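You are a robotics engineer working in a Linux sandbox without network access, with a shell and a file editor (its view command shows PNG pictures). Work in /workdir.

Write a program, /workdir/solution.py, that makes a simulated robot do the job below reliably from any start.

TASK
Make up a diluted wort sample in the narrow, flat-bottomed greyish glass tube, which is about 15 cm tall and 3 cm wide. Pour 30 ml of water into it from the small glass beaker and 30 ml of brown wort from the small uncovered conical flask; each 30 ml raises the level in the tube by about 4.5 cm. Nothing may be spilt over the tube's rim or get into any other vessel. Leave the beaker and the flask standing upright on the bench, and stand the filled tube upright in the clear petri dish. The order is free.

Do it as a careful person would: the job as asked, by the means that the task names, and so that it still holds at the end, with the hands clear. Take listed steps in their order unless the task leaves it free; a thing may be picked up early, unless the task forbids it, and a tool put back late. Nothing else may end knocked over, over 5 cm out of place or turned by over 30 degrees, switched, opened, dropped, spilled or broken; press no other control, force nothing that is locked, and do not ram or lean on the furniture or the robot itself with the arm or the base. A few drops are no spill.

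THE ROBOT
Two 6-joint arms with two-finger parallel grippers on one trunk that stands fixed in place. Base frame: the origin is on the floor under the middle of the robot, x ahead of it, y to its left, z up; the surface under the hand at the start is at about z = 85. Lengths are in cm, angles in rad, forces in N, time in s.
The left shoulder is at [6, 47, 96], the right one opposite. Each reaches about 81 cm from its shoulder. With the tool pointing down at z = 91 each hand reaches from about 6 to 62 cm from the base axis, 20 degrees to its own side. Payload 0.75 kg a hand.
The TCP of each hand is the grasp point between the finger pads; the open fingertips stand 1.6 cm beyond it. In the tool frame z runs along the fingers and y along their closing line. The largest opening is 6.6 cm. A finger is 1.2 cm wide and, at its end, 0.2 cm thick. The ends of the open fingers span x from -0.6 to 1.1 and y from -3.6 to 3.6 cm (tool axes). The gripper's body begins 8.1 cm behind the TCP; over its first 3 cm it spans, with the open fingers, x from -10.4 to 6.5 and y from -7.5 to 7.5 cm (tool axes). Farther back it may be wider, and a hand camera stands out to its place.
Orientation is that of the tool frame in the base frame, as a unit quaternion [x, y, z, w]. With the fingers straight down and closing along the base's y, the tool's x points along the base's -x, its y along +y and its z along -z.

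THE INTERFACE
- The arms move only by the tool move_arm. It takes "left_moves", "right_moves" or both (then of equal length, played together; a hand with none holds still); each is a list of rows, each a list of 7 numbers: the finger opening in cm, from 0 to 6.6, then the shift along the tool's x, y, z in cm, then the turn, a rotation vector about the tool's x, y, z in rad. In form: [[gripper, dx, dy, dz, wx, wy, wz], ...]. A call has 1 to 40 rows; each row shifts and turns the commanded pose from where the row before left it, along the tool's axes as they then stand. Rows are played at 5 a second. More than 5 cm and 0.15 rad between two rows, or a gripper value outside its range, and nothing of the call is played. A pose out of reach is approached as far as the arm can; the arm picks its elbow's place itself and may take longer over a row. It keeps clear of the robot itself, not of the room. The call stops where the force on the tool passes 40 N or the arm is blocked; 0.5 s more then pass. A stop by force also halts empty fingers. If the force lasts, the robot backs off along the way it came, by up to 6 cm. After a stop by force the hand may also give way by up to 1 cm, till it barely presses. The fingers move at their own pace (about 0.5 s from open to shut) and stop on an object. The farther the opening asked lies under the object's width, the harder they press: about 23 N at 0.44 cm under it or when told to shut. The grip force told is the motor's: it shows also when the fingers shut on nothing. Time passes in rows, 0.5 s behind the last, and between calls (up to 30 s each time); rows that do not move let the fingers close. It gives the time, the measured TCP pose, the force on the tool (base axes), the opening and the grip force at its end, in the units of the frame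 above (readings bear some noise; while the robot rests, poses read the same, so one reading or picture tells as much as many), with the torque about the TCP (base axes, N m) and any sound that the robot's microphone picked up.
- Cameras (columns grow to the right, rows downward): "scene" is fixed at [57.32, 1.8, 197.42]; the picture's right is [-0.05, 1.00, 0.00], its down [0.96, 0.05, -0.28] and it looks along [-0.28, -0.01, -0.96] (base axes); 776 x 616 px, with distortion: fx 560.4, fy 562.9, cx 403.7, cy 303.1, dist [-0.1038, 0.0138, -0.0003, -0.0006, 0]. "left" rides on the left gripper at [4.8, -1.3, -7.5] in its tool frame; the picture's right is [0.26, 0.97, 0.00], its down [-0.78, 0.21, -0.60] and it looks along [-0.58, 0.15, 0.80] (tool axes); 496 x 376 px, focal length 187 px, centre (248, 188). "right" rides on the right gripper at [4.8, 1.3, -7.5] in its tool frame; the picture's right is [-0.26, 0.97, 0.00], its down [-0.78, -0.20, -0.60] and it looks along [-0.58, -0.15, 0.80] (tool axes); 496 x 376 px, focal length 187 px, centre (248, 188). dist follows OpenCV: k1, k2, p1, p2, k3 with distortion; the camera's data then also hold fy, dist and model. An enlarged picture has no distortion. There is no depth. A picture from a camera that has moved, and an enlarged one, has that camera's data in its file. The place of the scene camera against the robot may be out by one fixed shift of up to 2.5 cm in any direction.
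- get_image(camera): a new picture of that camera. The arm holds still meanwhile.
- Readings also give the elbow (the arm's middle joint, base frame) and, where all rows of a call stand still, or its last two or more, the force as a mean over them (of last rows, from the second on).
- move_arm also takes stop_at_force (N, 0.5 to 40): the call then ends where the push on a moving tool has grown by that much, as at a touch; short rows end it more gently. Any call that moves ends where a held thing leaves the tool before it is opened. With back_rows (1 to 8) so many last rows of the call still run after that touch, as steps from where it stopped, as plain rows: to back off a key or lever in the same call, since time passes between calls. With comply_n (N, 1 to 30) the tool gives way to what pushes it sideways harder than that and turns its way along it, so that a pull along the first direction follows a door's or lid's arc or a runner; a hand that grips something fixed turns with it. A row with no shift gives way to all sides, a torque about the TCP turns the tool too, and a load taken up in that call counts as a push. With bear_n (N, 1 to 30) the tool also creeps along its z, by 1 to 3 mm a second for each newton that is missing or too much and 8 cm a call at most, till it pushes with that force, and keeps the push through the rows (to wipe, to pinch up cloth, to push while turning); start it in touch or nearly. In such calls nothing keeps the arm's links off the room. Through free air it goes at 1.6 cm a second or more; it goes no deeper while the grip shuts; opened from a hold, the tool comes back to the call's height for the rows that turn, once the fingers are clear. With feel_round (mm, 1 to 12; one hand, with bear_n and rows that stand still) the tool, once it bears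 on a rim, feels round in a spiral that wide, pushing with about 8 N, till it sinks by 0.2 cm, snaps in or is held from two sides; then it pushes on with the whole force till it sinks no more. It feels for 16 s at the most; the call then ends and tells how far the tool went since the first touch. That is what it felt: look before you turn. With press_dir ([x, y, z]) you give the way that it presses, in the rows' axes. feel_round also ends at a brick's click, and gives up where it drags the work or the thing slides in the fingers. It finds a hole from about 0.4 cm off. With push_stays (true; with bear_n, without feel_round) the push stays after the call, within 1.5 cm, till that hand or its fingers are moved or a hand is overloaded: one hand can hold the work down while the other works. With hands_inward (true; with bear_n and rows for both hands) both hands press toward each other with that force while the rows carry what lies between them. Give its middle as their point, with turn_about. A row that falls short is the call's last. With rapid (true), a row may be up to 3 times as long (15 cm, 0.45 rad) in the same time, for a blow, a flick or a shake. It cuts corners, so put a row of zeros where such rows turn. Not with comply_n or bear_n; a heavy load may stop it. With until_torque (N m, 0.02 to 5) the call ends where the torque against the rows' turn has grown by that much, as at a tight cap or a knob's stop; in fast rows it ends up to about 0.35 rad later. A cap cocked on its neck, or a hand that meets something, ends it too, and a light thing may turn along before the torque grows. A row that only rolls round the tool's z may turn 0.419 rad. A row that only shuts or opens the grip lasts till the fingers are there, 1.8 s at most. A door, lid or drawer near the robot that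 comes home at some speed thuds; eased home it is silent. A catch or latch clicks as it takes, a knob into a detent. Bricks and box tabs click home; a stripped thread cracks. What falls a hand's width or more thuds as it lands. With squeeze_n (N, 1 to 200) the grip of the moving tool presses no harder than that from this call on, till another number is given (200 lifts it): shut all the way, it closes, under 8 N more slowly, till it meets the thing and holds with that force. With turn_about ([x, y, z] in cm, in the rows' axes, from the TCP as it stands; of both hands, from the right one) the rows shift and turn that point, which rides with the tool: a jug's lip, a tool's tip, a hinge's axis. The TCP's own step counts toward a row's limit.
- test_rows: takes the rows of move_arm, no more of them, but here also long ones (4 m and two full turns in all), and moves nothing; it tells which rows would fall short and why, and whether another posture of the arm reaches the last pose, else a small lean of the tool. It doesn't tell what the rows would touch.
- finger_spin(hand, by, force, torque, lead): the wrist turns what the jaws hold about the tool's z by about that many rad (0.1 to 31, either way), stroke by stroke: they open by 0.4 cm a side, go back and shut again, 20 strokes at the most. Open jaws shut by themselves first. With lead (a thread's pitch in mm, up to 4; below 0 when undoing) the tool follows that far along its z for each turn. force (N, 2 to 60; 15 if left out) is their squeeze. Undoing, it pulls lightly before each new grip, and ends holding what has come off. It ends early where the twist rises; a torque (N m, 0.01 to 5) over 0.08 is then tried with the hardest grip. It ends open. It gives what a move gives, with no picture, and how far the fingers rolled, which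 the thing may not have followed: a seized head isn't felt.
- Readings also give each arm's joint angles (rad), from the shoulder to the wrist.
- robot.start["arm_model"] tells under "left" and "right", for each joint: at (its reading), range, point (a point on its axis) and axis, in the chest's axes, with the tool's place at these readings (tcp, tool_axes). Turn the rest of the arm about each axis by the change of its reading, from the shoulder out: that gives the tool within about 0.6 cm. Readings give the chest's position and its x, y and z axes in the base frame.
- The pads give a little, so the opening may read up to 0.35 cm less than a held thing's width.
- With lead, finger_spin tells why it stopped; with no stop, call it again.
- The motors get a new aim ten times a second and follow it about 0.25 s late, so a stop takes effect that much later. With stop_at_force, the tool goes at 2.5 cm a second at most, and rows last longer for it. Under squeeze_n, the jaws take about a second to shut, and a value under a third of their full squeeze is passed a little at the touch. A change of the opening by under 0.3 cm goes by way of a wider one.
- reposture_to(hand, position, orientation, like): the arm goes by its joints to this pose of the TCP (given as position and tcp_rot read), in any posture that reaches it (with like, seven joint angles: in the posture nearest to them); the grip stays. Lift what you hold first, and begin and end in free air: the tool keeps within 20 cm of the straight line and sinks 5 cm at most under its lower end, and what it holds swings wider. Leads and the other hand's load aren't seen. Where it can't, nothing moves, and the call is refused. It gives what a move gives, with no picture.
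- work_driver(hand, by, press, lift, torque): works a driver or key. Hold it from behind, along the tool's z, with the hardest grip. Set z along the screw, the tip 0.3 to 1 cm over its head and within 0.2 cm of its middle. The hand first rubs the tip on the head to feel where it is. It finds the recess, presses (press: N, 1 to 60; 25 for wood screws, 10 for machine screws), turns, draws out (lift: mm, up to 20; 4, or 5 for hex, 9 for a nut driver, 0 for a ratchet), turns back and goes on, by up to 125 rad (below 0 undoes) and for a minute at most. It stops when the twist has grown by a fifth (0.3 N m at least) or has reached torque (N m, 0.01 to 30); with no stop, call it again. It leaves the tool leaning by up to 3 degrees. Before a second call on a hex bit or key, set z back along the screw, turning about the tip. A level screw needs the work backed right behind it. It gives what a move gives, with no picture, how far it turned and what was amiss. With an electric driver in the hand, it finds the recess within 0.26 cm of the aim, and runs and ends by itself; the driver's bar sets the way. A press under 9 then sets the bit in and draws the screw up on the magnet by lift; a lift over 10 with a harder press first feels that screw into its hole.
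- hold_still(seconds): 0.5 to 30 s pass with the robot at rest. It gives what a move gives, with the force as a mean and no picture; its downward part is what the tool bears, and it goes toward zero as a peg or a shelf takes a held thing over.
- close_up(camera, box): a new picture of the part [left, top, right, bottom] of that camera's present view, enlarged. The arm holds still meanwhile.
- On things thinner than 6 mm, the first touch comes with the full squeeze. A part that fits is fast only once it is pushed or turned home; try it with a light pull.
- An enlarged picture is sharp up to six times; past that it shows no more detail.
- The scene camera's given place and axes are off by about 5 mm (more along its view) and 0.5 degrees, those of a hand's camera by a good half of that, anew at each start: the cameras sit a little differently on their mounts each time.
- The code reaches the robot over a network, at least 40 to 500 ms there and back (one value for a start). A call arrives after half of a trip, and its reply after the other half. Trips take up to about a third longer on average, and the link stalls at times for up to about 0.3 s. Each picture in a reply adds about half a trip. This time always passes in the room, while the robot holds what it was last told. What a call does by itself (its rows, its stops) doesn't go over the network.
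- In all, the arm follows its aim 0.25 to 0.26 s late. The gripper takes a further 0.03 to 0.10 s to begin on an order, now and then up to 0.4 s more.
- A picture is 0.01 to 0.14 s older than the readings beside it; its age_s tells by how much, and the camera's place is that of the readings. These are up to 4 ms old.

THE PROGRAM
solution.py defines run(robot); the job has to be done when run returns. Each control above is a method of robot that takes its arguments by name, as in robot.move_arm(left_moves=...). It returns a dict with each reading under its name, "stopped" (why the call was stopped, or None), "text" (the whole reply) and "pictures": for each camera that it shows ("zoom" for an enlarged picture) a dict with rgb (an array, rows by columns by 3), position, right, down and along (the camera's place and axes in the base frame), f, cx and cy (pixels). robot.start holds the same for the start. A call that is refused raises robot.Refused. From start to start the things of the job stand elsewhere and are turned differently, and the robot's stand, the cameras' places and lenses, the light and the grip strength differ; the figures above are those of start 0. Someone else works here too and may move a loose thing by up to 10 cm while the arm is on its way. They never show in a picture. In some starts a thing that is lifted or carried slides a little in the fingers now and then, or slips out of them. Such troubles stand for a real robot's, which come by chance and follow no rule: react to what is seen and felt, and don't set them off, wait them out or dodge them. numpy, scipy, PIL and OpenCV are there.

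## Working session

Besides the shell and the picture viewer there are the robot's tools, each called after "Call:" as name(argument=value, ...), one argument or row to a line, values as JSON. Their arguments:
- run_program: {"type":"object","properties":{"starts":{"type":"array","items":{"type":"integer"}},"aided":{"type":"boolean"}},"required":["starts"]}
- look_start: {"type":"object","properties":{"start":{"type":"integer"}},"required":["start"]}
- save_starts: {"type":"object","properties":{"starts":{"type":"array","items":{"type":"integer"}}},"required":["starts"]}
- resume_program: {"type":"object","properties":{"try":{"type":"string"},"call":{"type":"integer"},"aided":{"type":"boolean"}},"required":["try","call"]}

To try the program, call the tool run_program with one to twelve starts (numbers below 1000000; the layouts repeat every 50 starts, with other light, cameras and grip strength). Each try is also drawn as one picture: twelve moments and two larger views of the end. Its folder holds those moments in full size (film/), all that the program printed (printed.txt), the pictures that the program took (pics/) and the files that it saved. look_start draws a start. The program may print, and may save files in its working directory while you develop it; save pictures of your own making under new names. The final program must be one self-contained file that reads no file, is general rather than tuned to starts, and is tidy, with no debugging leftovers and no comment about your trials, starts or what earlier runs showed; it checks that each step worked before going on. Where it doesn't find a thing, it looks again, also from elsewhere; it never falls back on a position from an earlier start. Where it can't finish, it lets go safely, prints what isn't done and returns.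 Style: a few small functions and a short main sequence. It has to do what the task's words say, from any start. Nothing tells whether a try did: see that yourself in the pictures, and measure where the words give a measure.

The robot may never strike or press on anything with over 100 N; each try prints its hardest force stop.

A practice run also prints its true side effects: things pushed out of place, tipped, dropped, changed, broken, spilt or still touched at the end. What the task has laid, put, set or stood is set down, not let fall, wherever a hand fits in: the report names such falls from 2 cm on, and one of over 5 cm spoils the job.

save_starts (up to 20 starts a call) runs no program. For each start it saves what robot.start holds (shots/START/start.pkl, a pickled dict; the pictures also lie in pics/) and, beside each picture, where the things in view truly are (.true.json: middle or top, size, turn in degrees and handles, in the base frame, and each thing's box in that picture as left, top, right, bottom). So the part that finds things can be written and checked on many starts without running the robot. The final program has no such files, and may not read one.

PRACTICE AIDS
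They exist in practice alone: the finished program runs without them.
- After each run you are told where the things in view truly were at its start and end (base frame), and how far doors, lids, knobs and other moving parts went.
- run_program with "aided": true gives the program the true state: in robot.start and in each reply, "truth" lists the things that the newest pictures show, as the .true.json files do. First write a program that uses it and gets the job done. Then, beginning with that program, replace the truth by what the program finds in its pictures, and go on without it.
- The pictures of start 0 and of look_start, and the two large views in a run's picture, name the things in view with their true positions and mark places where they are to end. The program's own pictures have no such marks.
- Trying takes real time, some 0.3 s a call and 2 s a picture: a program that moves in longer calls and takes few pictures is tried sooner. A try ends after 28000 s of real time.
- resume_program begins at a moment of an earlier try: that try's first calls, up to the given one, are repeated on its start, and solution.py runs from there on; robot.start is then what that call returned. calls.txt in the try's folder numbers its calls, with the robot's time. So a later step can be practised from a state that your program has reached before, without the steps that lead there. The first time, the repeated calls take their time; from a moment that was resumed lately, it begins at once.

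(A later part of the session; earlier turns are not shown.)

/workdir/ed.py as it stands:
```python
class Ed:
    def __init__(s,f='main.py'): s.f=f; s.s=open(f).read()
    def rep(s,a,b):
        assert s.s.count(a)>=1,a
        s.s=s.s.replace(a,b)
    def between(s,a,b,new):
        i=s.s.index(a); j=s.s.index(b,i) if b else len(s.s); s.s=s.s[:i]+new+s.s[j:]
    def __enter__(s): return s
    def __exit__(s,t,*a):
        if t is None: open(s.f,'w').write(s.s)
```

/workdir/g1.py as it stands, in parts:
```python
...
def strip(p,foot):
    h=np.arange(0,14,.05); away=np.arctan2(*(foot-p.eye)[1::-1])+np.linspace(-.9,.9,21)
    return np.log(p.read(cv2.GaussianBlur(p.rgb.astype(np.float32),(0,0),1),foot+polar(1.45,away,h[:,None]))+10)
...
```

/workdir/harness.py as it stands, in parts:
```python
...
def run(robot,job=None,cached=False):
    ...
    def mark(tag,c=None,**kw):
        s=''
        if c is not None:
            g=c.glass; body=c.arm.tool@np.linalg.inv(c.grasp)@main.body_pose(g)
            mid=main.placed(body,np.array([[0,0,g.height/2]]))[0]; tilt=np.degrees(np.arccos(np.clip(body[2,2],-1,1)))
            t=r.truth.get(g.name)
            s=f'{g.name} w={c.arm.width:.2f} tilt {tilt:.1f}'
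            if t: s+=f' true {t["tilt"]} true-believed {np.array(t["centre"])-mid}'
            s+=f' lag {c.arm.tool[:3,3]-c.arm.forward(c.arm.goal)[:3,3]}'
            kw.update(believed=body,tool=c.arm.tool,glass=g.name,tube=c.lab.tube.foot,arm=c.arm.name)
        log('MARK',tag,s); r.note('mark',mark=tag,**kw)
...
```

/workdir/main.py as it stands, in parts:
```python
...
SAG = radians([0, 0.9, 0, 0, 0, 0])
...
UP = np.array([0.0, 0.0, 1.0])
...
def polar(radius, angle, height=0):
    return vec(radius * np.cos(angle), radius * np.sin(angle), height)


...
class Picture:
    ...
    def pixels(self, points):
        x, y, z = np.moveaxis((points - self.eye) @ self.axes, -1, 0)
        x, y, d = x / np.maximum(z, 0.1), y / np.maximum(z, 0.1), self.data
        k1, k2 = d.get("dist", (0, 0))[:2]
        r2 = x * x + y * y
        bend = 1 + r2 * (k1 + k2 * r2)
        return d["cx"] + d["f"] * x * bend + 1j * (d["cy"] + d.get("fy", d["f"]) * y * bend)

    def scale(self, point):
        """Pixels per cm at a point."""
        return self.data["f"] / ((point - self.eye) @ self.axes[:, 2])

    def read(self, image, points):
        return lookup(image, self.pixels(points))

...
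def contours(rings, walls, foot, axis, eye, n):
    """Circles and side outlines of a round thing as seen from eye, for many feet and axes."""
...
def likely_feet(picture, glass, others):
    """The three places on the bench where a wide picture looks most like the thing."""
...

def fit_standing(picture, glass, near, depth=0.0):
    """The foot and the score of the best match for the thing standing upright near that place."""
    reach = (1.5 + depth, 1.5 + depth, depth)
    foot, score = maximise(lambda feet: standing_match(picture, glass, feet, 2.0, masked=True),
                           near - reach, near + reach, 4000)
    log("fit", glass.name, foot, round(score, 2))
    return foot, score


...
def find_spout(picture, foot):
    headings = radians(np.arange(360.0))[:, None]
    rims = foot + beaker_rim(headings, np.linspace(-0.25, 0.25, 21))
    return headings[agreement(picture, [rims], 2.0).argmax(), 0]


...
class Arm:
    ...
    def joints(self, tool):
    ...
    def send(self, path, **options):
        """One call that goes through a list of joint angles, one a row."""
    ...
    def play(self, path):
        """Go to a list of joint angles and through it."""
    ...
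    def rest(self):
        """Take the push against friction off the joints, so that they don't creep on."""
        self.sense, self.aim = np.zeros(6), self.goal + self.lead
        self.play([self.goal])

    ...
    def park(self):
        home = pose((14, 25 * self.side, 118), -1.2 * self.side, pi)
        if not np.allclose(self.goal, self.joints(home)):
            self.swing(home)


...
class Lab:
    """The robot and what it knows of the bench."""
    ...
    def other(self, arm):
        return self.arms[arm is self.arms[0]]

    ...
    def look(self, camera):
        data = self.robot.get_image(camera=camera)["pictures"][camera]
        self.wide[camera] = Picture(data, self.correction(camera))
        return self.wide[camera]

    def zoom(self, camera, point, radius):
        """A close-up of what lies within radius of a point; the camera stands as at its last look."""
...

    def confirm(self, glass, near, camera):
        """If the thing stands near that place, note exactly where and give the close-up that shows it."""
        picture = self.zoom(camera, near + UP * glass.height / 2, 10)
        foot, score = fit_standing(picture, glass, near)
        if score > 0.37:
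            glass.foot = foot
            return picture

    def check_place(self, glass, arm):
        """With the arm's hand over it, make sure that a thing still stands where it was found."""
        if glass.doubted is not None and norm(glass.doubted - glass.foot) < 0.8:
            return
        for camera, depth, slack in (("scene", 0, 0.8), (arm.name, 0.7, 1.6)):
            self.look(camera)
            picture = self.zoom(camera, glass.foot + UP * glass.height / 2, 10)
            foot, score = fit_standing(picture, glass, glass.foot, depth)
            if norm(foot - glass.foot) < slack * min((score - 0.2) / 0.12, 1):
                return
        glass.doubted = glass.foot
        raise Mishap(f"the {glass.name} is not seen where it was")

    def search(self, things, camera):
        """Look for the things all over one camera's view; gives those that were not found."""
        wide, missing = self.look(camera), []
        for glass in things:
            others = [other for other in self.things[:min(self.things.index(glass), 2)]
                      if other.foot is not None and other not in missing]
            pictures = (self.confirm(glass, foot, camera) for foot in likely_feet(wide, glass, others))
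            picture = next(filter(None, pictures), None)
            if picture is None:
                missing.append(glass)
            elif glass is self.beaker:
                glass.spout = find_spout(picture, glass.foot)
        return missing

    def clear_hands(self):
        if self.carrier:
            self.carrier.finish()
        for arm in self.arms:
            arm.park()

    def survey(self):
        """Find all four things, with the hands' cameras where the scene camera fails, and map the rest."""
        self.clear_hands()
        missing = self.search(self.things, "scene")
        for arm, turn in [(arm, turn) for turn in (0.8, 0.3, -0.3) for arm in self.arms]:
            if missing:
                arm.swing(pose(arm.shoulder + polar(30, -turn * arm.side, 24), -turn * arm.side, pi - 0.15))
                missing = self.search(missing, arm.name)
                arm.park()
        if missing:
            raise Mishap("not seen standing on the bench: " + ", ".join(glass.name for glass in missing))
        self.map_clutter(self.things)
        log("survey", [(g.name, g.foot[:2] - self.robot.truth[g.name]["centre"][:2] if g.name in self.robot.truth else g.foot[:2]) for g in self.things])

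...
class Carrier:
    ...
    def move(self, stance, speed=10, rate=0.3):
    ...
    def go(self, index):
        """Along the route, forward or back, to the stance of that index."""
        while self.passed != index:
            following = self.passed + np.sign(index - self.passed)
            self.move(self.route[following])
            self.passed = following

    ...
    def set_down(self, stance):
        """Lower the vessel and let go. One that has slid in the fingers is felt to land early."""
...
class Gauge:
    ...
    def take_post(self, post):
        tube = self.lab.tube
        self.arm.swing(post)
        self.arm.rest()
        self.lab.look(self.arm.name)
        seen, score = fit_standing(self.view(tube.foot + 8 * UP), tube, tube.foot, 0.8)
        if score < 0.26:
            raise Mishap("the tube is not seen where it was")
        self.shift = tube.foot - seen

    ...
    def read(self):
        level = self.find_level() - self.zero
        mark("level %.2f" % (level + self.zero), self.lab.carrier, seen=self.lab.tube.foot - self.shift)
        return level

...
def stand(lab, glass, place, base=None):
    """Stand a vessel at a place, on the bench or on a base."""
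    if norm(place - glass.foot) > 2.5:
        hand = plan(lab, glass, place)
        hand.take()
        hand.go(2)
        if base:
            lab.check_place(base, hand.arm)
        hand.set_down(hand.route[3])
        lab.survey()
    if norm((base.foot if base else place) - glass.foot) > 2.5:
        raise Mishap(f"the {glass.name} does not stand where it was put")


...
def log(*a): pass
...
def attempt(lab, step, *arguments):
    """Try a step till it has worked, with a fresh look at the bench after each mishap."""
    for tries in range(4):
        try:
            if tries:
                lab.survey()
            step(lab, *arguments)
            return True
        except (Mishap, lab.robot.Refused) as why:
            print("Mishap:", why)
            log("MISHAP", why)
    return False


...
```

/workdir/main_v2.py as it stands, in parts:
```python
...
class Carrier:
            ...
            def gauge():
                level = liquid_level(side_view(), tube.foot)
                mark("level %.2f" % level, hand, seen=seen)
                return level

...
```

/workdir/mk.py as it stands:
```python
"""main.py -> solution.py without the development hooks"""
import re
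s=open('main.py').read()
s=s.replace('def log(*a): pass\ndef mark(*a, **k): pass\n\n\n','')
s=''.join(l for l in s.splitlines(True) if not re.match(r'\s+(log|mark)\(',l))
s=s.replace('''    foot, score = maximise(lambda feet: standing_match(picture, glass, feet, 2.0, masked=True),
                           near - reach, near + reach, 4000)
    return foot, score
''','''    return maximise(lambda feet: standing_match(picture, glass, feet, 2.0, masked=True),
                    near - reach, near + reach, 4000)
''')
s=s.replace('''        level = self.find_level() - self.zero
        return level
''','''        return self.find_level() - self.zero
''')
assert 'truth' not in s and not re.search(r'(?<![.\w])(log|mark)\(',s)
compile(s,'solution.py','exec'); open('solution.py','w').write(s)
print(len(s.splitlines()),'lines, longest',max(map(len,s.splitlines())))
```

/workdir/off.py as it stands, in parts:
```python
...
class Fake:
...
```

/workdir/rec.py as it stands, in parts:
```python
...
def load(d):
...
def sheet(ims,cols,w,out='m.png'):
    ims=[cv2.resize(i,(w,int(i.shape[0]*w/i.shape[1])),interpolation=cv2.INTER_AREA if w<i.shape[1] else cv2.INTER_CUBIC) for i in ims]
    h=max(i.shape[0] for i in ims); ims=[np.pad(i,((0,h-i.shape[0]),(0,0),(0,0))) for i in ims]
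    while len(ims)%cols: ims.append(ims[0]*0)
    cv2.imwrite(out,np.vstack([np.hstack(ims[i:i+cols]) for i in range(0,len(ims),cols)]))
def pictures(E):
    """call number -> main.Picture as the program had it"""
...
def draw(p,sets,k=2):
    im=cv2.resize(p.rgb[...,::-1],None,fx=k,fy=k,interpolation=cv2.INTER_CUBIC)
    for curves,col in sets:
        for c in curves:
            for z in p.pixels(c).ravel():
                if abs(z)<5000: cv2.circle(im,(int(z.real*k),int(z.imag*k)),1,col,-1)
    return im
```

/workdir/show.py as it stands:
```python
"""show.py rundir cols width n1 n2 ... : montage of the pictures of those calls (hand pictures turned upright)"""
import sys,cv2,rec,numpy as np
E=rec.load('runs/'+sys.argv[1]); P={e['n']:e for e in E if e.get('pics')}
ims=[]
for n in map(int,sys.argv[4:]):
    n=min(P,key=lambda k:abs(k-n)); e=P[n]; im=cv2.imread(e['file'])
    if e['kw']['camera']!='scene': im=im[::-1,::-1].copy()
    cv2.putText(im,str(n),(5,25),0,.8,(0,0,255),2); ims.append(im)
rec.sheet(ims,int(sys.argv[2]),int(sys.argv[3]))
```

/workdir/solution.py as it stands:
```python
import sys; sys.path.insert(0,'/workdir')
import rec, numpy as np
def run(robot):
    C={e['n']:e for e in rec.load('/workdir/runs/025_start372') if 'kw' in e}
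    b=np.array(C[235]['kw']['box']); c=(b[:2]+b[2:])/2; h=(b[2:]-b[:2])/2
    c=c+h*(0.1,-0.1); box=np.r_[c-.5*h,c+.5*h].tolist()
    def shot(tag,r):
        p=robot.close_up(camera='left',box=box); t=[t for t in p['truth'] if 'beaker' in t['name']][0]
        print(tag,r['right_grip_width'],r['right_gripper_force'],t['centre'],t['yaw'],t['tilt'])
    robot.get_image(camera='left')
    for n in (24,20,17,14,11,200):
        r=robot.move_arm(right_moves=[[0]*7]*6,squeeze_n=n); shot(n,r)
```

```bash
cd /workdir && python3 - <<'E'
from ed import Ed
with Ed() as e:
    e.rep('''        """Take the push against friction off the joints, so that they don't creep on."""
        self.sense, self.aim = np.zeros(6), self.goal + self.lead
        self.play([self.goal])
''','''        """Before a pause, ask for no more than where the joints are, so that the hand does not creep up."""
        self.sense, self.aim = np.zeros(6), self.joints(self.tool) - SAG
        self.send([self.aim - self.lead])
''')
    e.rep('''        self.move(self.route[3])
''','''        self.move(self.route[3])
        self.arm.rest()
''')
    e.rep('''            self.move(self.route[self.passed])
            self.lab.other(self.arm).park()
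''','''            self.move(self.route[self.passed])
            self.arm.rest()
            self.lab.other(self.arm).park()
''')
    e.rep('''    hand.go(2)
    gauge.take_post''','''    hand.go(2)
    hand.arm.rest()
    gauge.take_post''')
    e.rep("pitch=(1.0, pi - 1.0)","pitch=(1.1, pi - 1.1)")
E
grep -E "^#(31[0-9]|3[2-9][0-9]|4[0-9][0-9]) " runs/025_start111/log.txt | sed 's/MARK //; s/true-believed//; s/array//g; s/  */ /g' | cut -c1-190 | grep -v -e "fit flask" -e "fit beaker"; grep -E "^#6[0-6] " runs/025_start268/log.txt | cut -c1-150
```

```text
#311 t=564 gripped tube w=2.95 tilt 0.2 true 1 [0.52 0.04 0.12] lag [ 0.06 0.03 -0.02]
#312 t=567 ~ tube w=2.95 tilt 1.2 true 1 [0.65 0.08 0.08] lag [-0.03 0.06 -0.63]
#312 t=567 lifted tube w=2.95 tilt 1.2 true 1 [0.65 0.08 0.08] lag [-0.03 0.06 -0.63]
#313 t=571 ~ tube w=2.95 tilt 1.4 true 2 [ 0.75 0.03 -0.14] lag [-0.17 -0.03 -0.74]
#315 t=571 fit dish [ 69.64 -13.66 85. ] 0.75
#316 t=573 ~ tube w=2.95 tilt 0.9 true 2 [ 0.67 0.01 -0.14] lag [-0.2 -0.05 -0.46]
#319 t=576 held tube w=2.95 tilt 0.3 true 1 [ 0.63 -0.06 -0.14] lag [ 0.09 -0.08 -0.16]
#320 t=578 ~ tube w=2.95 tilt 0.3 true 1 [ 0.66 0.03 -0.17] lag [ 0.04 -0. 0.37]
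#321 t=579 ~ tube w=2.95 tilt 0.6 true 1 [ 0.61 -0.01 -0.08] lag [0.07 0.03 0.58]
#322 t=580 ~ tube w=2.94 tilt 0.5 true 1 [ 0.65 -0.02 -0.05] lag [0.04 0.03 0.45]
#323 t=582 ~ tube w=2.94 tilt 0.6 true 1 [ 0.6 0. -0.11] lag [0.09 0.01 0.41]
#324 t=583 ~ tube w=2.94 tilt 0.8 true 1 [ 0.63 0.01 -0.14] lag [0.15 0.1 0.54]
#325 t=584 ~ tube w=2.95 tilt 0.9 true 1 [ 0.65 -0.03 -0.1 ] lag [0.23 0.13 0.5 ]
#326 t=586 ~ tube w=2.95 tilt 0.7 true 1 [ 0.56 0.05 -0.14] lag [0.22 0.08 0.64]
#326 t=586 down -0.5 tube w=2.95 tilt 0.7 true 1 [ 0.56 0.05 -0.14] lag [0.22 0.08 0.64]
#329 t=591 released tube w=6.60 tilt 0.4 true 0 [ 0.58 0.06 -0.14] lag [0.21 0.06 0.64]
#337 t=606 fit dish [ 69.65 -13.66 85. ] 0.78
#338 t=606 fit tube [ 69.68 -10.57 85. ] 0.18
#339 t=606 fit tube [58.83 35.76 85. ] 0.27
#340 t=606 fit tube [58.87 27.73 85. ] 0.23
#343 t=613 fit tube [ 73.66 -16.24 85. ] 0.37
#344 t=613 fit tube [ 75.43 -17.57 85. ] 0.43
#345 t=618 survey [('flask', ([-0.48, -0.31])), ('beaker', ([-0.52, -0.08])), ('dish', ([-0.65, -0.06])), ('tube', ([ 5.03, -4.07]))]
#345 t=618 MISHAP the tube does not stand where it was put
#349 t=618 fit dish [ 69.66 -13.68 85. ] 0.8
#350 t=618 fit tube [ 69.65 -10.57 85. ] 0.18
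#351 t=618 fit tube [58.82 35.37 85. ] 0.27
#352 t=618 fit tube [58.86 27.45 85. ] 0.23
#355 t=625 fit tube [ 75.4 -17.61 85. ] 0.42
#356 t=629 survey [('flask', ([-0.47, -0.18])), ('beaker', ([-0.51, -0.08])), ('dish', ([-0.64, -0.08])), ('tube', ([ 5. , -4.11]))]
#356 t=629 plan tube right 1 [ 0.26 -1.4 0.01 7.56 6.29 0.76 -0.35] -0.47 [0.6 1.55 0.63 1.69 0.92 0.87]
#364 t=649 hover tube w=6.60 tilt 0.9 true 1 [-5.14 4.13 -5.63] lag [-0.02 -0.05 1.03]
#366 t=649 fit tube [ 76.08 -16.34 85. ] 0.06
#368 t=649 fit tube [ 77.6 -16.32 85.38] 0.05
#368 t=649 MISHAP the tube is not seen where it was
#376 t=665 fit dish [ 69.68 -13.61 85. ] 0.79
#377 t=665 fit tube [58.82 35.35 85. ] 0.27
#378 t=665 fit tube [58.86 27.73 85. ] 0.23
#379 t=665 fit tube [ 69.64 -10.47 85. ] 0.19
#382 t=673 fit tube [ 75.37 -17.38 85. ] 0.43
#383 t=677 survey [('flask', ([-0.48, -0.34])), ('beaker', ([-0.51, -0.07])), ('dish', ([-0.62, -0.01])), ('tube', ([ 4.87, -4.08]))]
#383 t=677 plan tube right -1 [ 0.28 1.74 -0.02 6.83 7.91 0.2 -0.59] -0.41 [0.61 1.62 0.61 2.27 0.9 0.99]
#391 t=697 hover tube w=6.60 tilt 1.3 true 1 [-4.95 3.88 -5.44] lag [-0.04 0.01 0.84]
#393 t=701 move_arm TEXT ['stopped in row 1 (right hand): the force on the tool passed its limit at 41 N (the readings are from after the stop); the commanded pose is now the measured one'] 
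#393 t=701 INCH [ 0.48 1.07 0.66 -1.38 0.3 1.52]
#399 t=708 before grip tube w=6.60 tilt 7.1 true 0 [-4.99 4.23 -5.46] lag [ 0.09 -0.25 5.73]
#400 t=713 move_arm TEXT ['stopped in row 2 (right hand): the force on the tool passed its limit at 52 N (the readings are from after the stop); the commanded pose is now the measured one'] 
#400 t=713 MISHAP stopped in row 2 (right hand): the force on the tool passed its limit at 52 N (the readings are from after the stop); the commanded pose is now the measured one
#408 t=728 fit dish [ 69.89 -13.39 85. ] 0.77
#409 t=728 fit tube [58.84 35.75 85. ] 0.27
#410 t=728 fit tube [ 70.49 -12.98 85. ] 0.56
#410 t=728 survey [('flask', ([-0.5 , -0.18])), ('beaker', ([-0.51, -0.08])), ('dish', ([-0.61, -0.09])), ('tube', ([-0.51, -0.28]))]
#410 t=728 END cpu 61 {'beaker': ([46.8, -26.7, 89.8], 0), 'tube': ([71.0, -12.7, 92.9], 0), 'flask': ([45.1, 29.4, 92.1], 0), 'dish': ([70.5, -13.3, 85.7], 0)}
#60 t=201 fit tube [52.31 17.4  85.  ] 0.49
#60 t=201 survey [('flask', array([ 0.19, -0.64])), ('beaker', array([ 0.05, -0.44])), ('dish', array([-0.02, -0.42])), ('tube', array([ 0.11, -0.6 ])
#60 t=201 plan flask left 1 [ 0.25 -1.08 -1.01 14.39  9.19  0.07  0.1 ] -0.16 [1.85 1.39 0.9  1.39 0.77 0.78 0.74 0.73]
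#60 t=201 watch [ 1.   21.   29.99  1.  ] -0.0 [1.01 2.19 1.51 2.58 4.41]
#60 t=201 station flask [ 36. -16.  85.] 0.9
#60 t=201 plan beaker right -1 [ 1.11  1.13  1.88 15.89 17.    0.02 -0.03] -0.25 [0.81 0.8  0.81 0.78 1.16 6.37 1.28 6.73]
#60 t=201 watch [-1.09 24.34 30.27  1.01] -0.15 [ 1.01  0.96  3.94  4.41 11.61]
#60 t=201 station beaker [ 36. -16.  85.] 0.9
#60 t=201 plan tube left -1 [ 0.45  1.73 -0.94 16.27 13.15 -0.49  0.05] -1.35 [ 1.33 -0.05  0.72  0.94  0.72  0.59]
#62 t=222 MARK hover tube w=6.59 tilt 0.4 true 0 true-believed [-0.19  0.51 -5.11] lag [0.07 0.06 0.11]
#64 t=222 fit tube [52.33 17.41 85.  ] 0.19
#66 t=222 fit tube [54.51 15.52 84.6 ] 0.2
#66 t=222 MISHAP the tube is not seen where it was
```

```bash
cd /workdir && python3 show.py 025_start111 3 520 338 342 344; cp m.png m1.png; python3 show.py 025_start268 3 520 64 65 66; python3 -c "
import cv2,numpy as np
cv2.imwrite('m.png',np.vstack([cv2.imread('m1.png'),cv2.imread('m.png')]))"
```

```text
(no output)
```

View /workdir/m.png

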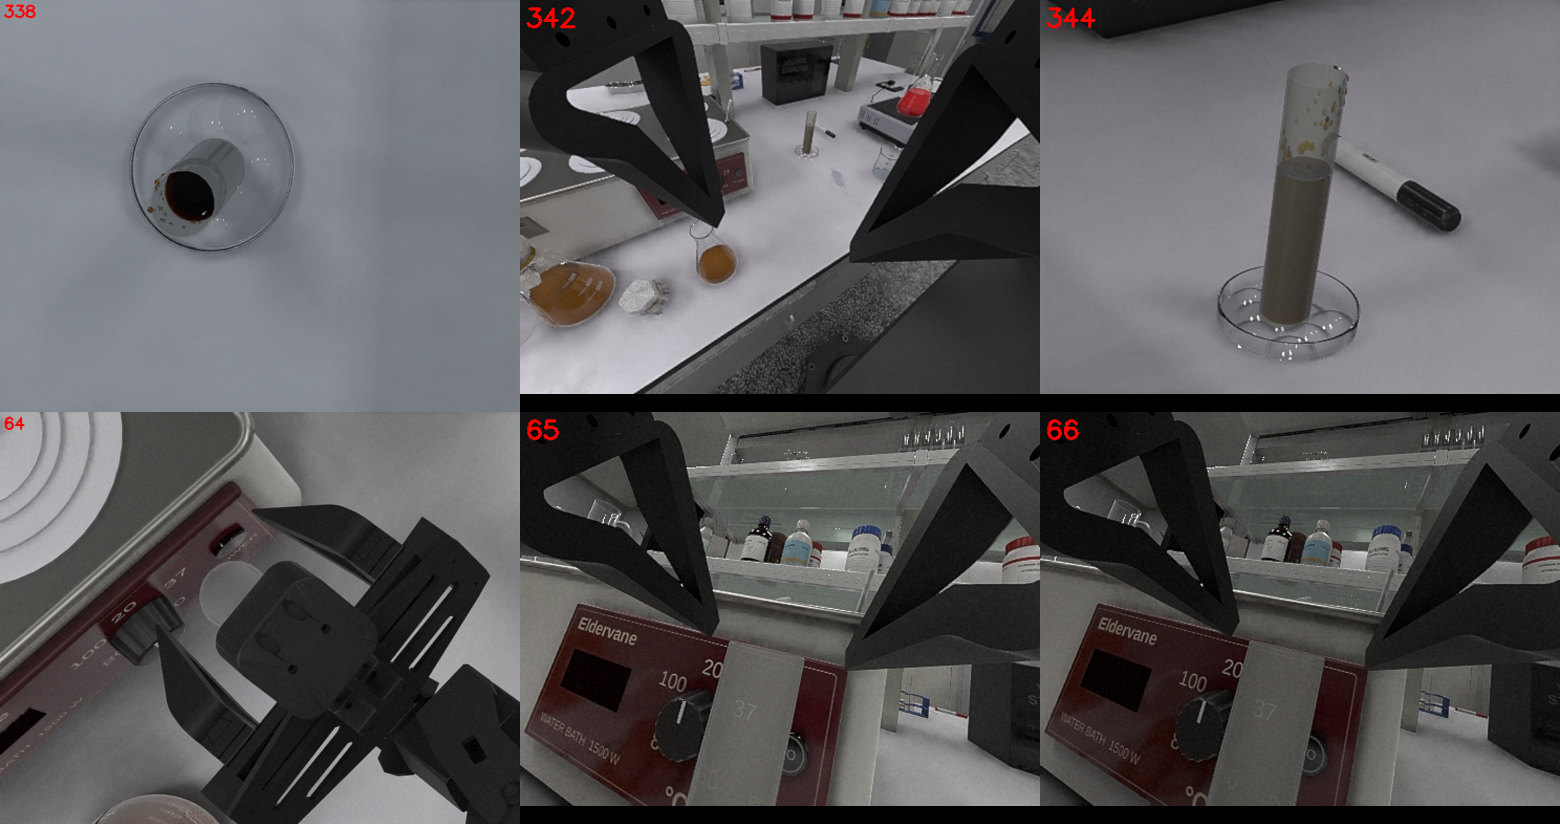

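```bash
cd /workdir && python3 - <<'E'
from ed import Ed
with Ed() as e:
    e.rep('''def fit_standing(picture, glass, near, depth=0.0):
    """The foot and the score of the best match for the thing standing upright near that place."""
    reach = (1.5 + depth, 1.5 + depth, depth)
''','''def fit_standing(picture, glass, near, width, depth=0.0):
    """The foot and the score of the best match for the thing standing upright near that place."""
    reach = (width, width, depth)
''')
    e.rep("near - reach, near + reach, 4000)","near - reach, near + reach, int(2000 * width))")
    e.between('    def confirm(self','    def check_place','''    def confirm(self, glass, near, width):
        """Whether a close-up from above shows the thing standing near that place; if so, note exactly where."""
        picture = self.zoom("scene", near + UP * glass.height / 2, 7 + width)
        foot, score = fit_standing(picture, glass, near, width)
        if score > 0.4:
            glass.foot = foot
            glass.spout = find_spout(picture, foot) if glass is self.beaker else None
        return score > 0.4

''')
    e.rep("fit_standing(picture, glass, glass.foot, depth)","fit_standing(picture, glass, glass.foot, 1.5 + depth, depth)")
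    e.rep("tube, tube.foot, 0.8)","tube, tube.foot, 2.3, 0.8)")
    e.between('    def search(self','    def clear_hands','''    def search(self, things, wide, width):
        """Try where each thing last stood, then the likely places in a wide picture. Gives those not found."""
        missing = []
        for glass in things:
            if glass.foot is None or not self.confirm(glass, glass.foot, 3):
                others = [other for other in self.things[:min(self.things.index(glass), 2)] if other not in missing]
                if not any(self.confirm(glass, foot, width) for foot in likely_feet(wide, glass, others)):
                    missing.append(glass)
        return missing

''')
    e.rep('''        missing = self.search(self.things, "scene")
''','''        missing = self.search(self.things, self.look("scene"), 3)
''')
    e.rep('''                missing = self.search(missing, arm.name)
                arm.park()
''','''                wide = self.look(arm.name)
                arm.park()
                missing = self.search(missing, wide, 7)
''')
    e.rep('"""Find all four things, with the hands\' cameras where the scene camera fails, and map the rest."""','"""Find all four things, if need be with hints from the hands\' cameras, and map the rest."""')
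    e.rep('''        hand.set_down(hand.route[3])
        lab.survey()
''','''        hand.set_down(hand.route[3])
        glass.foot = place
        lab.survey()
''')
    e.rep("for tries in range(4):","for tries in range(5):")
s=open('mk.py').read().replace("near + reach, 4000)","near + reach, int(2000 * width))"); open('mk.py','w').write(s)
E
sed -n '/    def confirm/,/    def map_clutter/p' main.py | head -30
python3 - <<'E'
import glob,re,numpy as np,collections,rec
S=collections.defaultdict(list); L=collections.defaultdict(list)
for d in sorted(glob.glob('runs/01[6-9]*')+glob.glob('runs/02[2-5]*')):
    try: ls=open(d+'/log.txt').read().splitlines()
    except: continue
    for i,l in enumerate(ls):
        if ' survey ' in l:
            j=i-1
            while ' fit ' in ls[j]: S[ls[j].split()[3]].append(float(ls[j].split()[-1])); j-=1
    for e in rec.load(d):
        if e.get('mark')=='before grip' and e['glass'] in e['truth']:
            v=np.array(e['truth'][e['glass']]['centre'])-e['tool'][:3,3]; v[2]=0
            if e['glass']!='beaker': L[e['glass']].append(abs(v@e['tool'][:3,1]))
for k,v in S.items(): print(k,len(v),np.sort(v)[:25])
for k,v in L.items(): print(k,len(v),np.sort(v)[-12:])
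E
```

```text
    def confirm(self, glass, near, width):
        """Whether a close-up from above shows the thing standing near that place; if so, note exactly where."""
        picture = self.zoom("scene", near + UP * glass.height / 2, 7 + width)
        foot, score = fit_standing(picture, glass, near, width)
        if score > 0.4:
            glass.foot = foot
            glass.spout = find_spout(picture, foot) if glass is self.beaker else None
        return score > 0.4

    def check_place(self, glass, arm):
        """With the arm's hand over it, make sure that a thing still stands where it was found."""
        if glass.doubted is not None and norm(glass.doubted - glass.foot) < 0.8:
            return
        for camera, depth, slack in (("scene", 0, 0.8), (arm.name, 0.7, 1.6)):
            self.look(camera)
            picture = self.zoom(camera, glass.foot + UP * glass.height / 2, 10)
            foot, score = fit_standing(picture, glass, glass.foot, 1.5 + depth, depth)
            if norm(foot - glass.foot) < slack * min((score - 0.2) / 0.12, 1):
                return
        glass.doubted = glass.foot
        raise Mishap(f"the {glass.name} is not seen where it was")

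    def search(self, things, wide, width):
        """Try where each thing last stood, then the likely places in a wide picture. Gives those not found."""
        missing = []
        for glass in things:
            if glass.foot is None or not self.confirm(glass, glass.foot, 3):
                others = [other for other in self.things[:min(self.things.index(glass), 2)] if other not in missing]
                if not any(self.confirm(glass, foot, width) for foot in likely_feet(wide, glass, others)):
                    missing.append(glass)
tube 352 [0.05 0.07 0.1  0.1  0.1  0.11 0.12 0.13 0.13 0.13 0.13 0.13 0.14 0.14 0.14 0.14 0.14 0.14 0.14 0.15 0.15 0.16 0.16 0.16 0.16]
dish 294 [0.08 0.13 0.13 0.13 0.14 0.14 0.17 0.19 0.21 0.25 0.28 0.31 0.43 0.6  0.6  0.6  0.6  0.6  0.61 0.61 0.61 0.61 0.61 0.61 0.61]
beaker 283 [0.2  0.38 0.41 0.41 0.61 0.61 0.61 0.62 0.62 0.62 0.62 0.62 0.62 0.62 0.63 0.63 0.64 0.64 0.64 0.64 0.64 0.64 0.64 0.64 0.65]
flask 282 [0.59 0.6  0.6  0.61 0.62 0.62 0.62 0.62 0.63 0.63 0.63 0.63 0.63 0.63 0.63 0.63 0.63 0.63 0.63 0.63 0.63 0.63 0.63 0.64 0.64]
tube 77 [0.53 0.56 0.56 0.59 0.59 0.62 0.63 0.79 0.8  0.88 1.03 5.27]
flask 56 [ 0.66  0.73  0.87  0.97  0.99  1.    1.12  1.15  1.18 41.55 42.79 43.07]
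```

```bash
cd /workdir && python3 - <<'E'
import glob,re,numpy as np,collections,rec
for d in sorted(glob.glob('runs/01[6-9]*')+glob.glob('runs/02[2-5]*')):
    try: ls=open(d+'/log.txt').read().splitlines()
    except: continue
    E=rec.load(d); TR={e['n']:e['truth'] for e in E}; o=[]
    for i,l in enumerate(ls):
        if ' survey ' in l:
            j=i-1
            while ' fit ' in ls[j]:
                g=ls[j].split()[3]; s=float(ls[j].split()[-1]); n=int(ls[j].split()[0][1:]); f=np.array(ls[j].split('[')[1].split(']')[0].split(),float)
                err=np.hypot(*(f-TR[n][g]['centre'])[:2]) if g in TR[n] else -1
                if (err>1.5 and s>.28) or (err<1.5 and s<.48): o.append(f'#{n} {g[0]} {s} e{err:.1f}')
                j-=1
    for e in E:
        if e.get('mark')=='before grip' and e['glass'] in e['truth']:
            v=np.array(e['truth'][e['glass']]['centre'])-e['tool'][:3,3]; v[2]=0
            if e['glass']!='beaker' and abs(v@e['tool'][:3,1])>.75: o.append('LAT #%d %s %.2f'%(e['n'],e['glass'][0],v@e['tool'][:3,1]))
    if o: print(d[5:],'; '.join(o)[:230])
E
```

```text
016_start1 #337 t 0.46 e0.3
016_start13 #87 t 0.31 e26.3; #135 t 0.34 e16.4; #146 t 0.31 e26.3; #188 t 0.31 e26.2; LAT #64 t -0.88
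016_start24 #309 t 0.47 e0.5
016_start32 #161 t 0.47 e0.2; #170 t 0.46 e0.2; #180 t 0.47 e0.2; #189 t 0.47 e0.2
016_start8 #366 t 0.46 e0.5
017_start13 #236 t 0.4 e1.9
017_start14 #135 t 0.42 e0.5; #261 t 0.46 e0.6; #387 t 0.4 e0.6; #513 t 0.41 e0.6
017_start2 #152 t 0.45 e0.8; #294 t 0.35 e0.9; LAT #39 f 0.87
017_start30 #282 t 0.47 e0.1
017_start32 #128 t 0.44 e0.2; #154 t 0.45 e0.2
017_start5 #341 t 0.41 e1.5; LAT #64 f 1.18; LAT #289 t 0.79; LAT #323 t 0.80
018_start13 #247 t 0.39 e2.0; #242 t 0.31 e44.3
018_start14 #145 t 0.43 e0.5
018_start2 #124 t 0.47 e0.9; #235 t 0.35 e0.9; LAT #41 f 0.99
018_start28 #244 t 0.34 e12.8
019_start2 #110 t 0.44 e0.8; LAT #38 f 1.00
019_start59 #123 b 0.41 e14.6; #115 f 0.6 e43.6; #145 b 0.41 e14.6; #136 f 0.6 e44.2; #184 d 0.43 e22.5; #173 d 0.31 e42.5; #159 b 0.38 e18.8; #158 f 0.59 e44.2; LAT #129 f 42.79; LAT #151 f 43.07; LAT #190 f 41.55
022_start10 #294 t 0.42 e0.6
022_start5 #347 t 0.4 e1.4; LAT #79 f 1.12
022_start56 #269 t 0.58 e1.6; #264 t 0.3 e32.5
023_start2 #166 t 0.47 e0.7; #286 t 0.35 e0.9; LAT #75 f 0.97
023_start23 #317 t 0.51 e2.2
023_start34 #295 t 0.54 e2.1
023_start37 #390 t 0.55 e2.0; #387 t 0.29 e33.6; LAT #124 t 1.03
023_start5 #296 t 0.42 e1.4; LAT #79 f 1.15
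025_start111 #344 t 0.43 e6.5; #343 t 0.37 e4.3; #355 t 0.42 e6.5; #382 t 0.43 e6.4; LAT #399 t 5.27
025_start268 #196 t 0.46 e0.5
025_start37 #296 t 0.57 e2.0; #293 t 0.3 e33.6
025_start372 #338 t 0.46 e0.2
025_start425 #343 t 0.63 e1.9
```

```bash
cd /workdir && cat > f1.py <<'E'
import sys,rec,numpy as np,cv2,main as M,off,cam
from main import *
lab=M.Lab(off.Fake(cam.load(0)[0])); ims=[]
for a in sys.argv[1:]:
    run,n,name=a.split(':'); n=int(n); g=getattr(lab,name); p=rec.pictures(rec.load('runs/'+run))[n]()
    l=[l for l in open(f'runs/{run}/log.txt') if l.startswith(f'#{n} ') and ' fit ' in l][0]; f=np.array(l.split('[')[1].split(']')[0].split(),float)
    f2,s=fit_standing(p,g,f,3); print(a,l.strip(),'->',f2,round(s,2),p.truth[name]['centre'])
    im=rec.draw(p,[(contours(g.rings,g.profile,f,UP,p.eye,40),(0,0,255)),(contours(g.rings,g.profile,f2,UP,p.eye,40),(0,255,0))],1)
    c=p.pixels(f+7*UP); r=int((g.radius+3.5)*p.scale(f)); im=np.pad(im,((400,400),(400,400),(0,0)))
    ims.append(im[int(c.imag)+400-r:int(c.imag)+400+r,int(c.real)+400-r:int(c.real)+400+r])
rec.sheet(ims,4,380)
E
python3 f1.py 023_start2:286:tube 017_start14:387:tube 025_start425:343:tube 023_start23:317:tube 022_start5:347:tube 022_start10:294:tube 019_start59:115:flask 019_start59:184:dish; grep -E "^#(28[2-9]|29[0-3]) " runs/023_start2/log.txt | cut -c1-100
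```

```text
023_start2:286:tube #286 t=501 fit tube [54.44  2.62 85.  ] 0.35 -> [54.42  2.64 85.  ] 0.35 [53.6, 2.9, 92.9]
017_start14:387:tube #387 t=538 fit tube [40.89 19.38 85.  ] 0.4 -> [40.9  19.39 85.  ] 0.4 [40.6, 18.9, 92.5]
025_start425:343:tube #343 t=553 fit tube [55.16  3.36 85.  ] 0.63 -> [55.17  3.36 85.  ] 0.63 [54.6, 5.2, 92.9]
023_start23:317:tube #317 t=654 fit tube [69.27 14.69 85.  ] 0.51 -> [69.26 14.69 85.  ] 0.51 [67.1, 14.3, 92.9]
022_start5:347:tube #347 t=520 fit tube [69.93  6.87 85.  ] 0.4 -> [69.93  6.88 85.  ] 0.4 [69.2, 8.1, 92.9]
022_start10:294:tube #294 t=525 fit tube [69.87  9.17 85.  ] 0.42 -> [69.88  9.17 85.  ] 0.42 [69.6, 9.7, 92.9]
019_start59:115:flask #115 t=293 fit flask [35.72 -7.63 85.  ] 0.6 -> [35.73 -7.65 85.  ] 0.6 [12.5, 29.3, 117.5]
019_start59:184:dish #184 t=413 fit dish [37.46 -1.05 85.  ] 0.43 -> [37.46 -1.06 85.  ] 0.43 [54.4, -15.8, 85.7]
#283 t=501 fit flask [50.2  39.56 85.  ] 0.63
#284 t=501 fit beaker [ 43.07 -22.73  85.  ] 0.61
#285 t=501 fit dish [54.64  3.08 85.  ] 0.71
#286 t=501 fit tube [54.44  2.62 85.  ] 0.35
#287 t=501 fit tube [55.33  1.5  85.  ] 0.13
#288 t=501 fit tube [ 26.9  -52.21  85.  ] 0.22
#291 t=509 fit tube [54.47  2.42 85.  ] 0.58
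#292 t=512 survey [('flask', array([ 1.  , -0.14])), ('beaker', array([ 0.57, -0.13])), ('dish', arr
#292 t=512 END cpu 56 {'beaker': ([42.5, -22.6, 89.8], 0), 'tube': ([53.6, 2.9, 92.9], 0), 'flask': 
```

View /workdir/m.png

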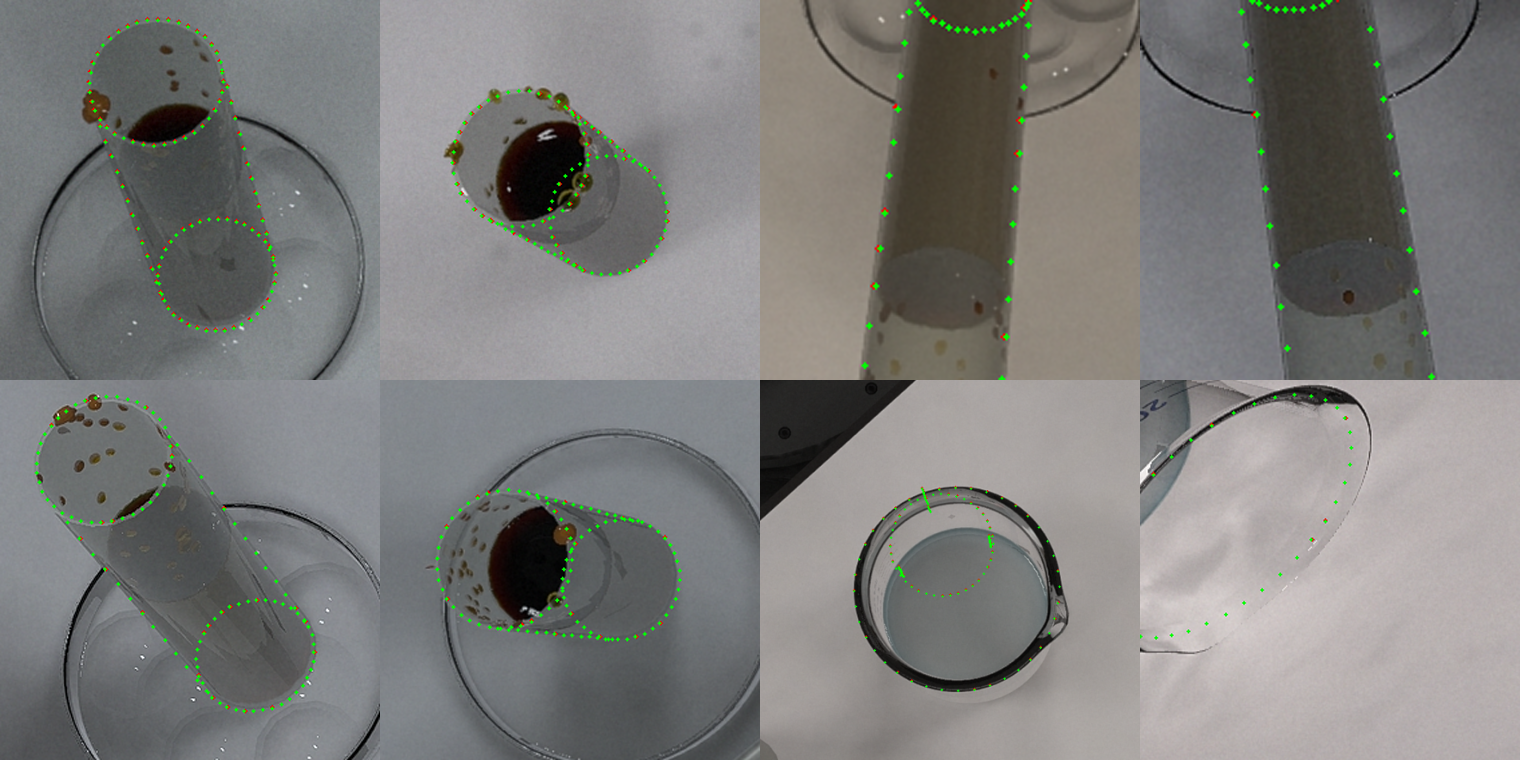

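```bash
cd /workdir && python3 - <<'E'
from ed import Ed
with Ed() as e:
    e.rep("def confirm(self, glass, near, width):","def confirm(self, glass, near, width, least=0.37):")
    e.rep("        if score > 0.4:\n","        if score > least:\n")
    e.rep("return score > 0.4\n","return score > least\n")
    e.rep("self.confirm(glass, glass.foot, 3)","self.confirm(glass, glass.foot, 2.5, 0.29)")
E
cat > f2.py <<'E'
"""scores at the last place if the thing had been moved by d"""
import sys,glob,rec,numpy as np,cv2,main as M,off,cam,collections
from main import *
lab=M.Lab(off.Fake(cam.load(0)[0])); R=collections.defaultdict(list); rg=np.random.default_rng(1)
for d in sorted(glob.glob('runs/02[235]*')):
    P=rec.pictures(rec.load(d)); ls=open(d+'/log.txt').read().splitlines()
    for i in [i for i,l in enumerate(ls) if ' survey ' in l][-3:-1]:
        for l in ls[i-4:i]:
            if ' fit ' not in l or float(l.split()[-1])<.37: continue
            g=getattr(lab,l.split()[3]); p=P[int(l.split()[0][1:])](); f=np.array(l.split('[')[1].split(']')[0].split(),float)
            for dist in (1,3.2,4,5):
                f2,s=fit_standing(p,g,f+polar(dist,rg.uniform(0,7)),2.5)
                if norm(f2-f)>.4: R[g.name,dist].append(round(float(s),2))
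for k in sorted(R): print(k,len(R[k]),sorted(R[k])[-10:])
E
python3 f2.py
```

```text
('beaker', 3.2) 21 [0.39, 0.39, 0.39, 0.43, 0.43, 0.44, 0.44, 0.45, 0.45, 0.52]
('beaker', 4) 34 [0.29, 0.3, 0.31, 0.31, 0.33, 0.33, 0.34, 0.35, 0.4, 0.44]
('beaker', 5) 34 [0.13, 0.13, 0.13, 0.13, 0.14, 0.15, 0.15, 0.17, 0.19, 0.2]
('dish', 3.2) 21 [0.39, 0.4, 0.42, 0.44, 0.46, 0.55, 0.56, 0.64, 0.69, 0.71]
('dish', 4) 34 [0.3, 0.32, 0.34, 0.35, 0.38, 0.4, 0.49, 0.58, 0.6, 0.62]
('dish', 5) 34 [0.11, 0.11, 0.11, 0.12, 0.13, 0.14, 0.14, 0.15, 0.16, 0.16]
('flask', 3.2) 14 [0.33, 0.37, 0.37, 0.37, 0.41, 0.44, 0.46, 0.48, 0.51, 0.58]
('flask', 4) 34 [0.23, 0.24, 0.24, 0.27, 0.29, 0.32, 0.32, 0.34, 0.39, 0.56]
('flask', 5) 34 [0.15, 0.15, 0.15, 0.16, 0.17, 0.18, 0.2, 0.23, 0.23, 0.24]
('tube', 3.2) 23 [0.31, 0.32, 0.33, 0.35, 0.37, 0.38, 0.38, 0.4, 0.47, 0.48]
('tube', 4) 36 [0.23, 0.23, 0.24, 0.28, 0.3, 0.31, 0.34, 0.39, 0.41, 0.41]
('tube', 5) 36 [0.17, 0.18, 0.18, 0.18, 0.19, 0.19, 0.2, 0.2, 0.23, 0.35]
```

```bash
cd /workdir && python3 - <<'E'
from ed import Ed
with Ed() as e:
    e.between('    def confirm(self','    def check_place','''    def confirm(self, glass, near, within, least=0.37):
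        """Whether a close-up from above shows the thing standing near that place; if so, note exactly where."""
        picture = self.zoom("scene", near + UP * glass.height / 2, 7 + within)
        foot, score = fit_standing(picture, glass, near, within + 2)
        found = score > least and norm(foot - near) < within
        if found:
            glass.foot = foot
            glass.spout = find_spout(picture, foot) if glass is self.beaker else None
        return found

''')
s=open('f2.py').read()
s=s.replace("f2,s=fit_standing(p,g,f+polar(dist,rg.uniform(0,7)),2.5)","nr=f+polar(dist,rg.uniform(0,7)); f2,s=fit_standing(p,g,nr,4.5)").replace("if norm(f2-f)>.4:","if norm(f2-f)>.4 and (dist<2 or norm(f2-nr)<2.5):").replace("(1,3.2,4,5)","(1,3.2,5,6)")
open('f2.py','w').write(s)
E
python3 f2.py & python3 off2.py 023_start2 022_start10 023_start34 023_start37 018_start14 025_start425 025_start268 022_start56 022_start59 017_start1; wait
```

```text
023_start2    pour flask left m=0.31 [50. 40.] leg1 clutter94 0.7 t=3 ball13 [48. 37. 97.]; leg1 clutter106 0.7 t=3 ball13 [48. 37. 97.]
023_start2 moves b42,-22 t39,-9 t54,3
022_start10    stand tube left m=0.11 [40. 22.] leg2 clutter94 0.3 t=29 ball6 [61. 15. 97.]; leg2 clutter106 0.3 t=24 ball6 [ 61.  15. 100.]; elbow 0.35
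022_start10 moves b42,12 t40,22 t70,9
023_start34    pour flask left m=0.26 [54. 43.] leg1 clutter106 0.2 t=4 ball13 [ 52.  42. 101.]
023_start34    stand tube left m=0.21 [44. 16.] leg2 clutter94 0.7 t=29 ball6 [61. 15. 98.]; leg2 clutter106 0.5 t=4 ball4 [ 64.  14. 108.]
023_start34 moves t44,16 t69,9
('beaker', 6) 4 [0.07, 0.12, 0.13, 0.15]
('flask', 6) 1 [0.18]
023_start37    stand tube left m=0.33 [57. 14.] 
023_start37 moves b43,17 t40,5 t56,-16
018_start14    stand beaker left m=-1.00 [55.  1.] elbow 0.00
018_start14 moves b38,7 t59,-16
025_start425 moves t35,-1 t54,4
025_start268    stand tube left m=-0.05 [52. 17.] 
025_start268 moves t36,-16 t47,-10
022_start56 moves t46,-9 t65,-16
022_start59 moves t47,-9 t54,-15
017_start1 moves t38,3 t61,0
```

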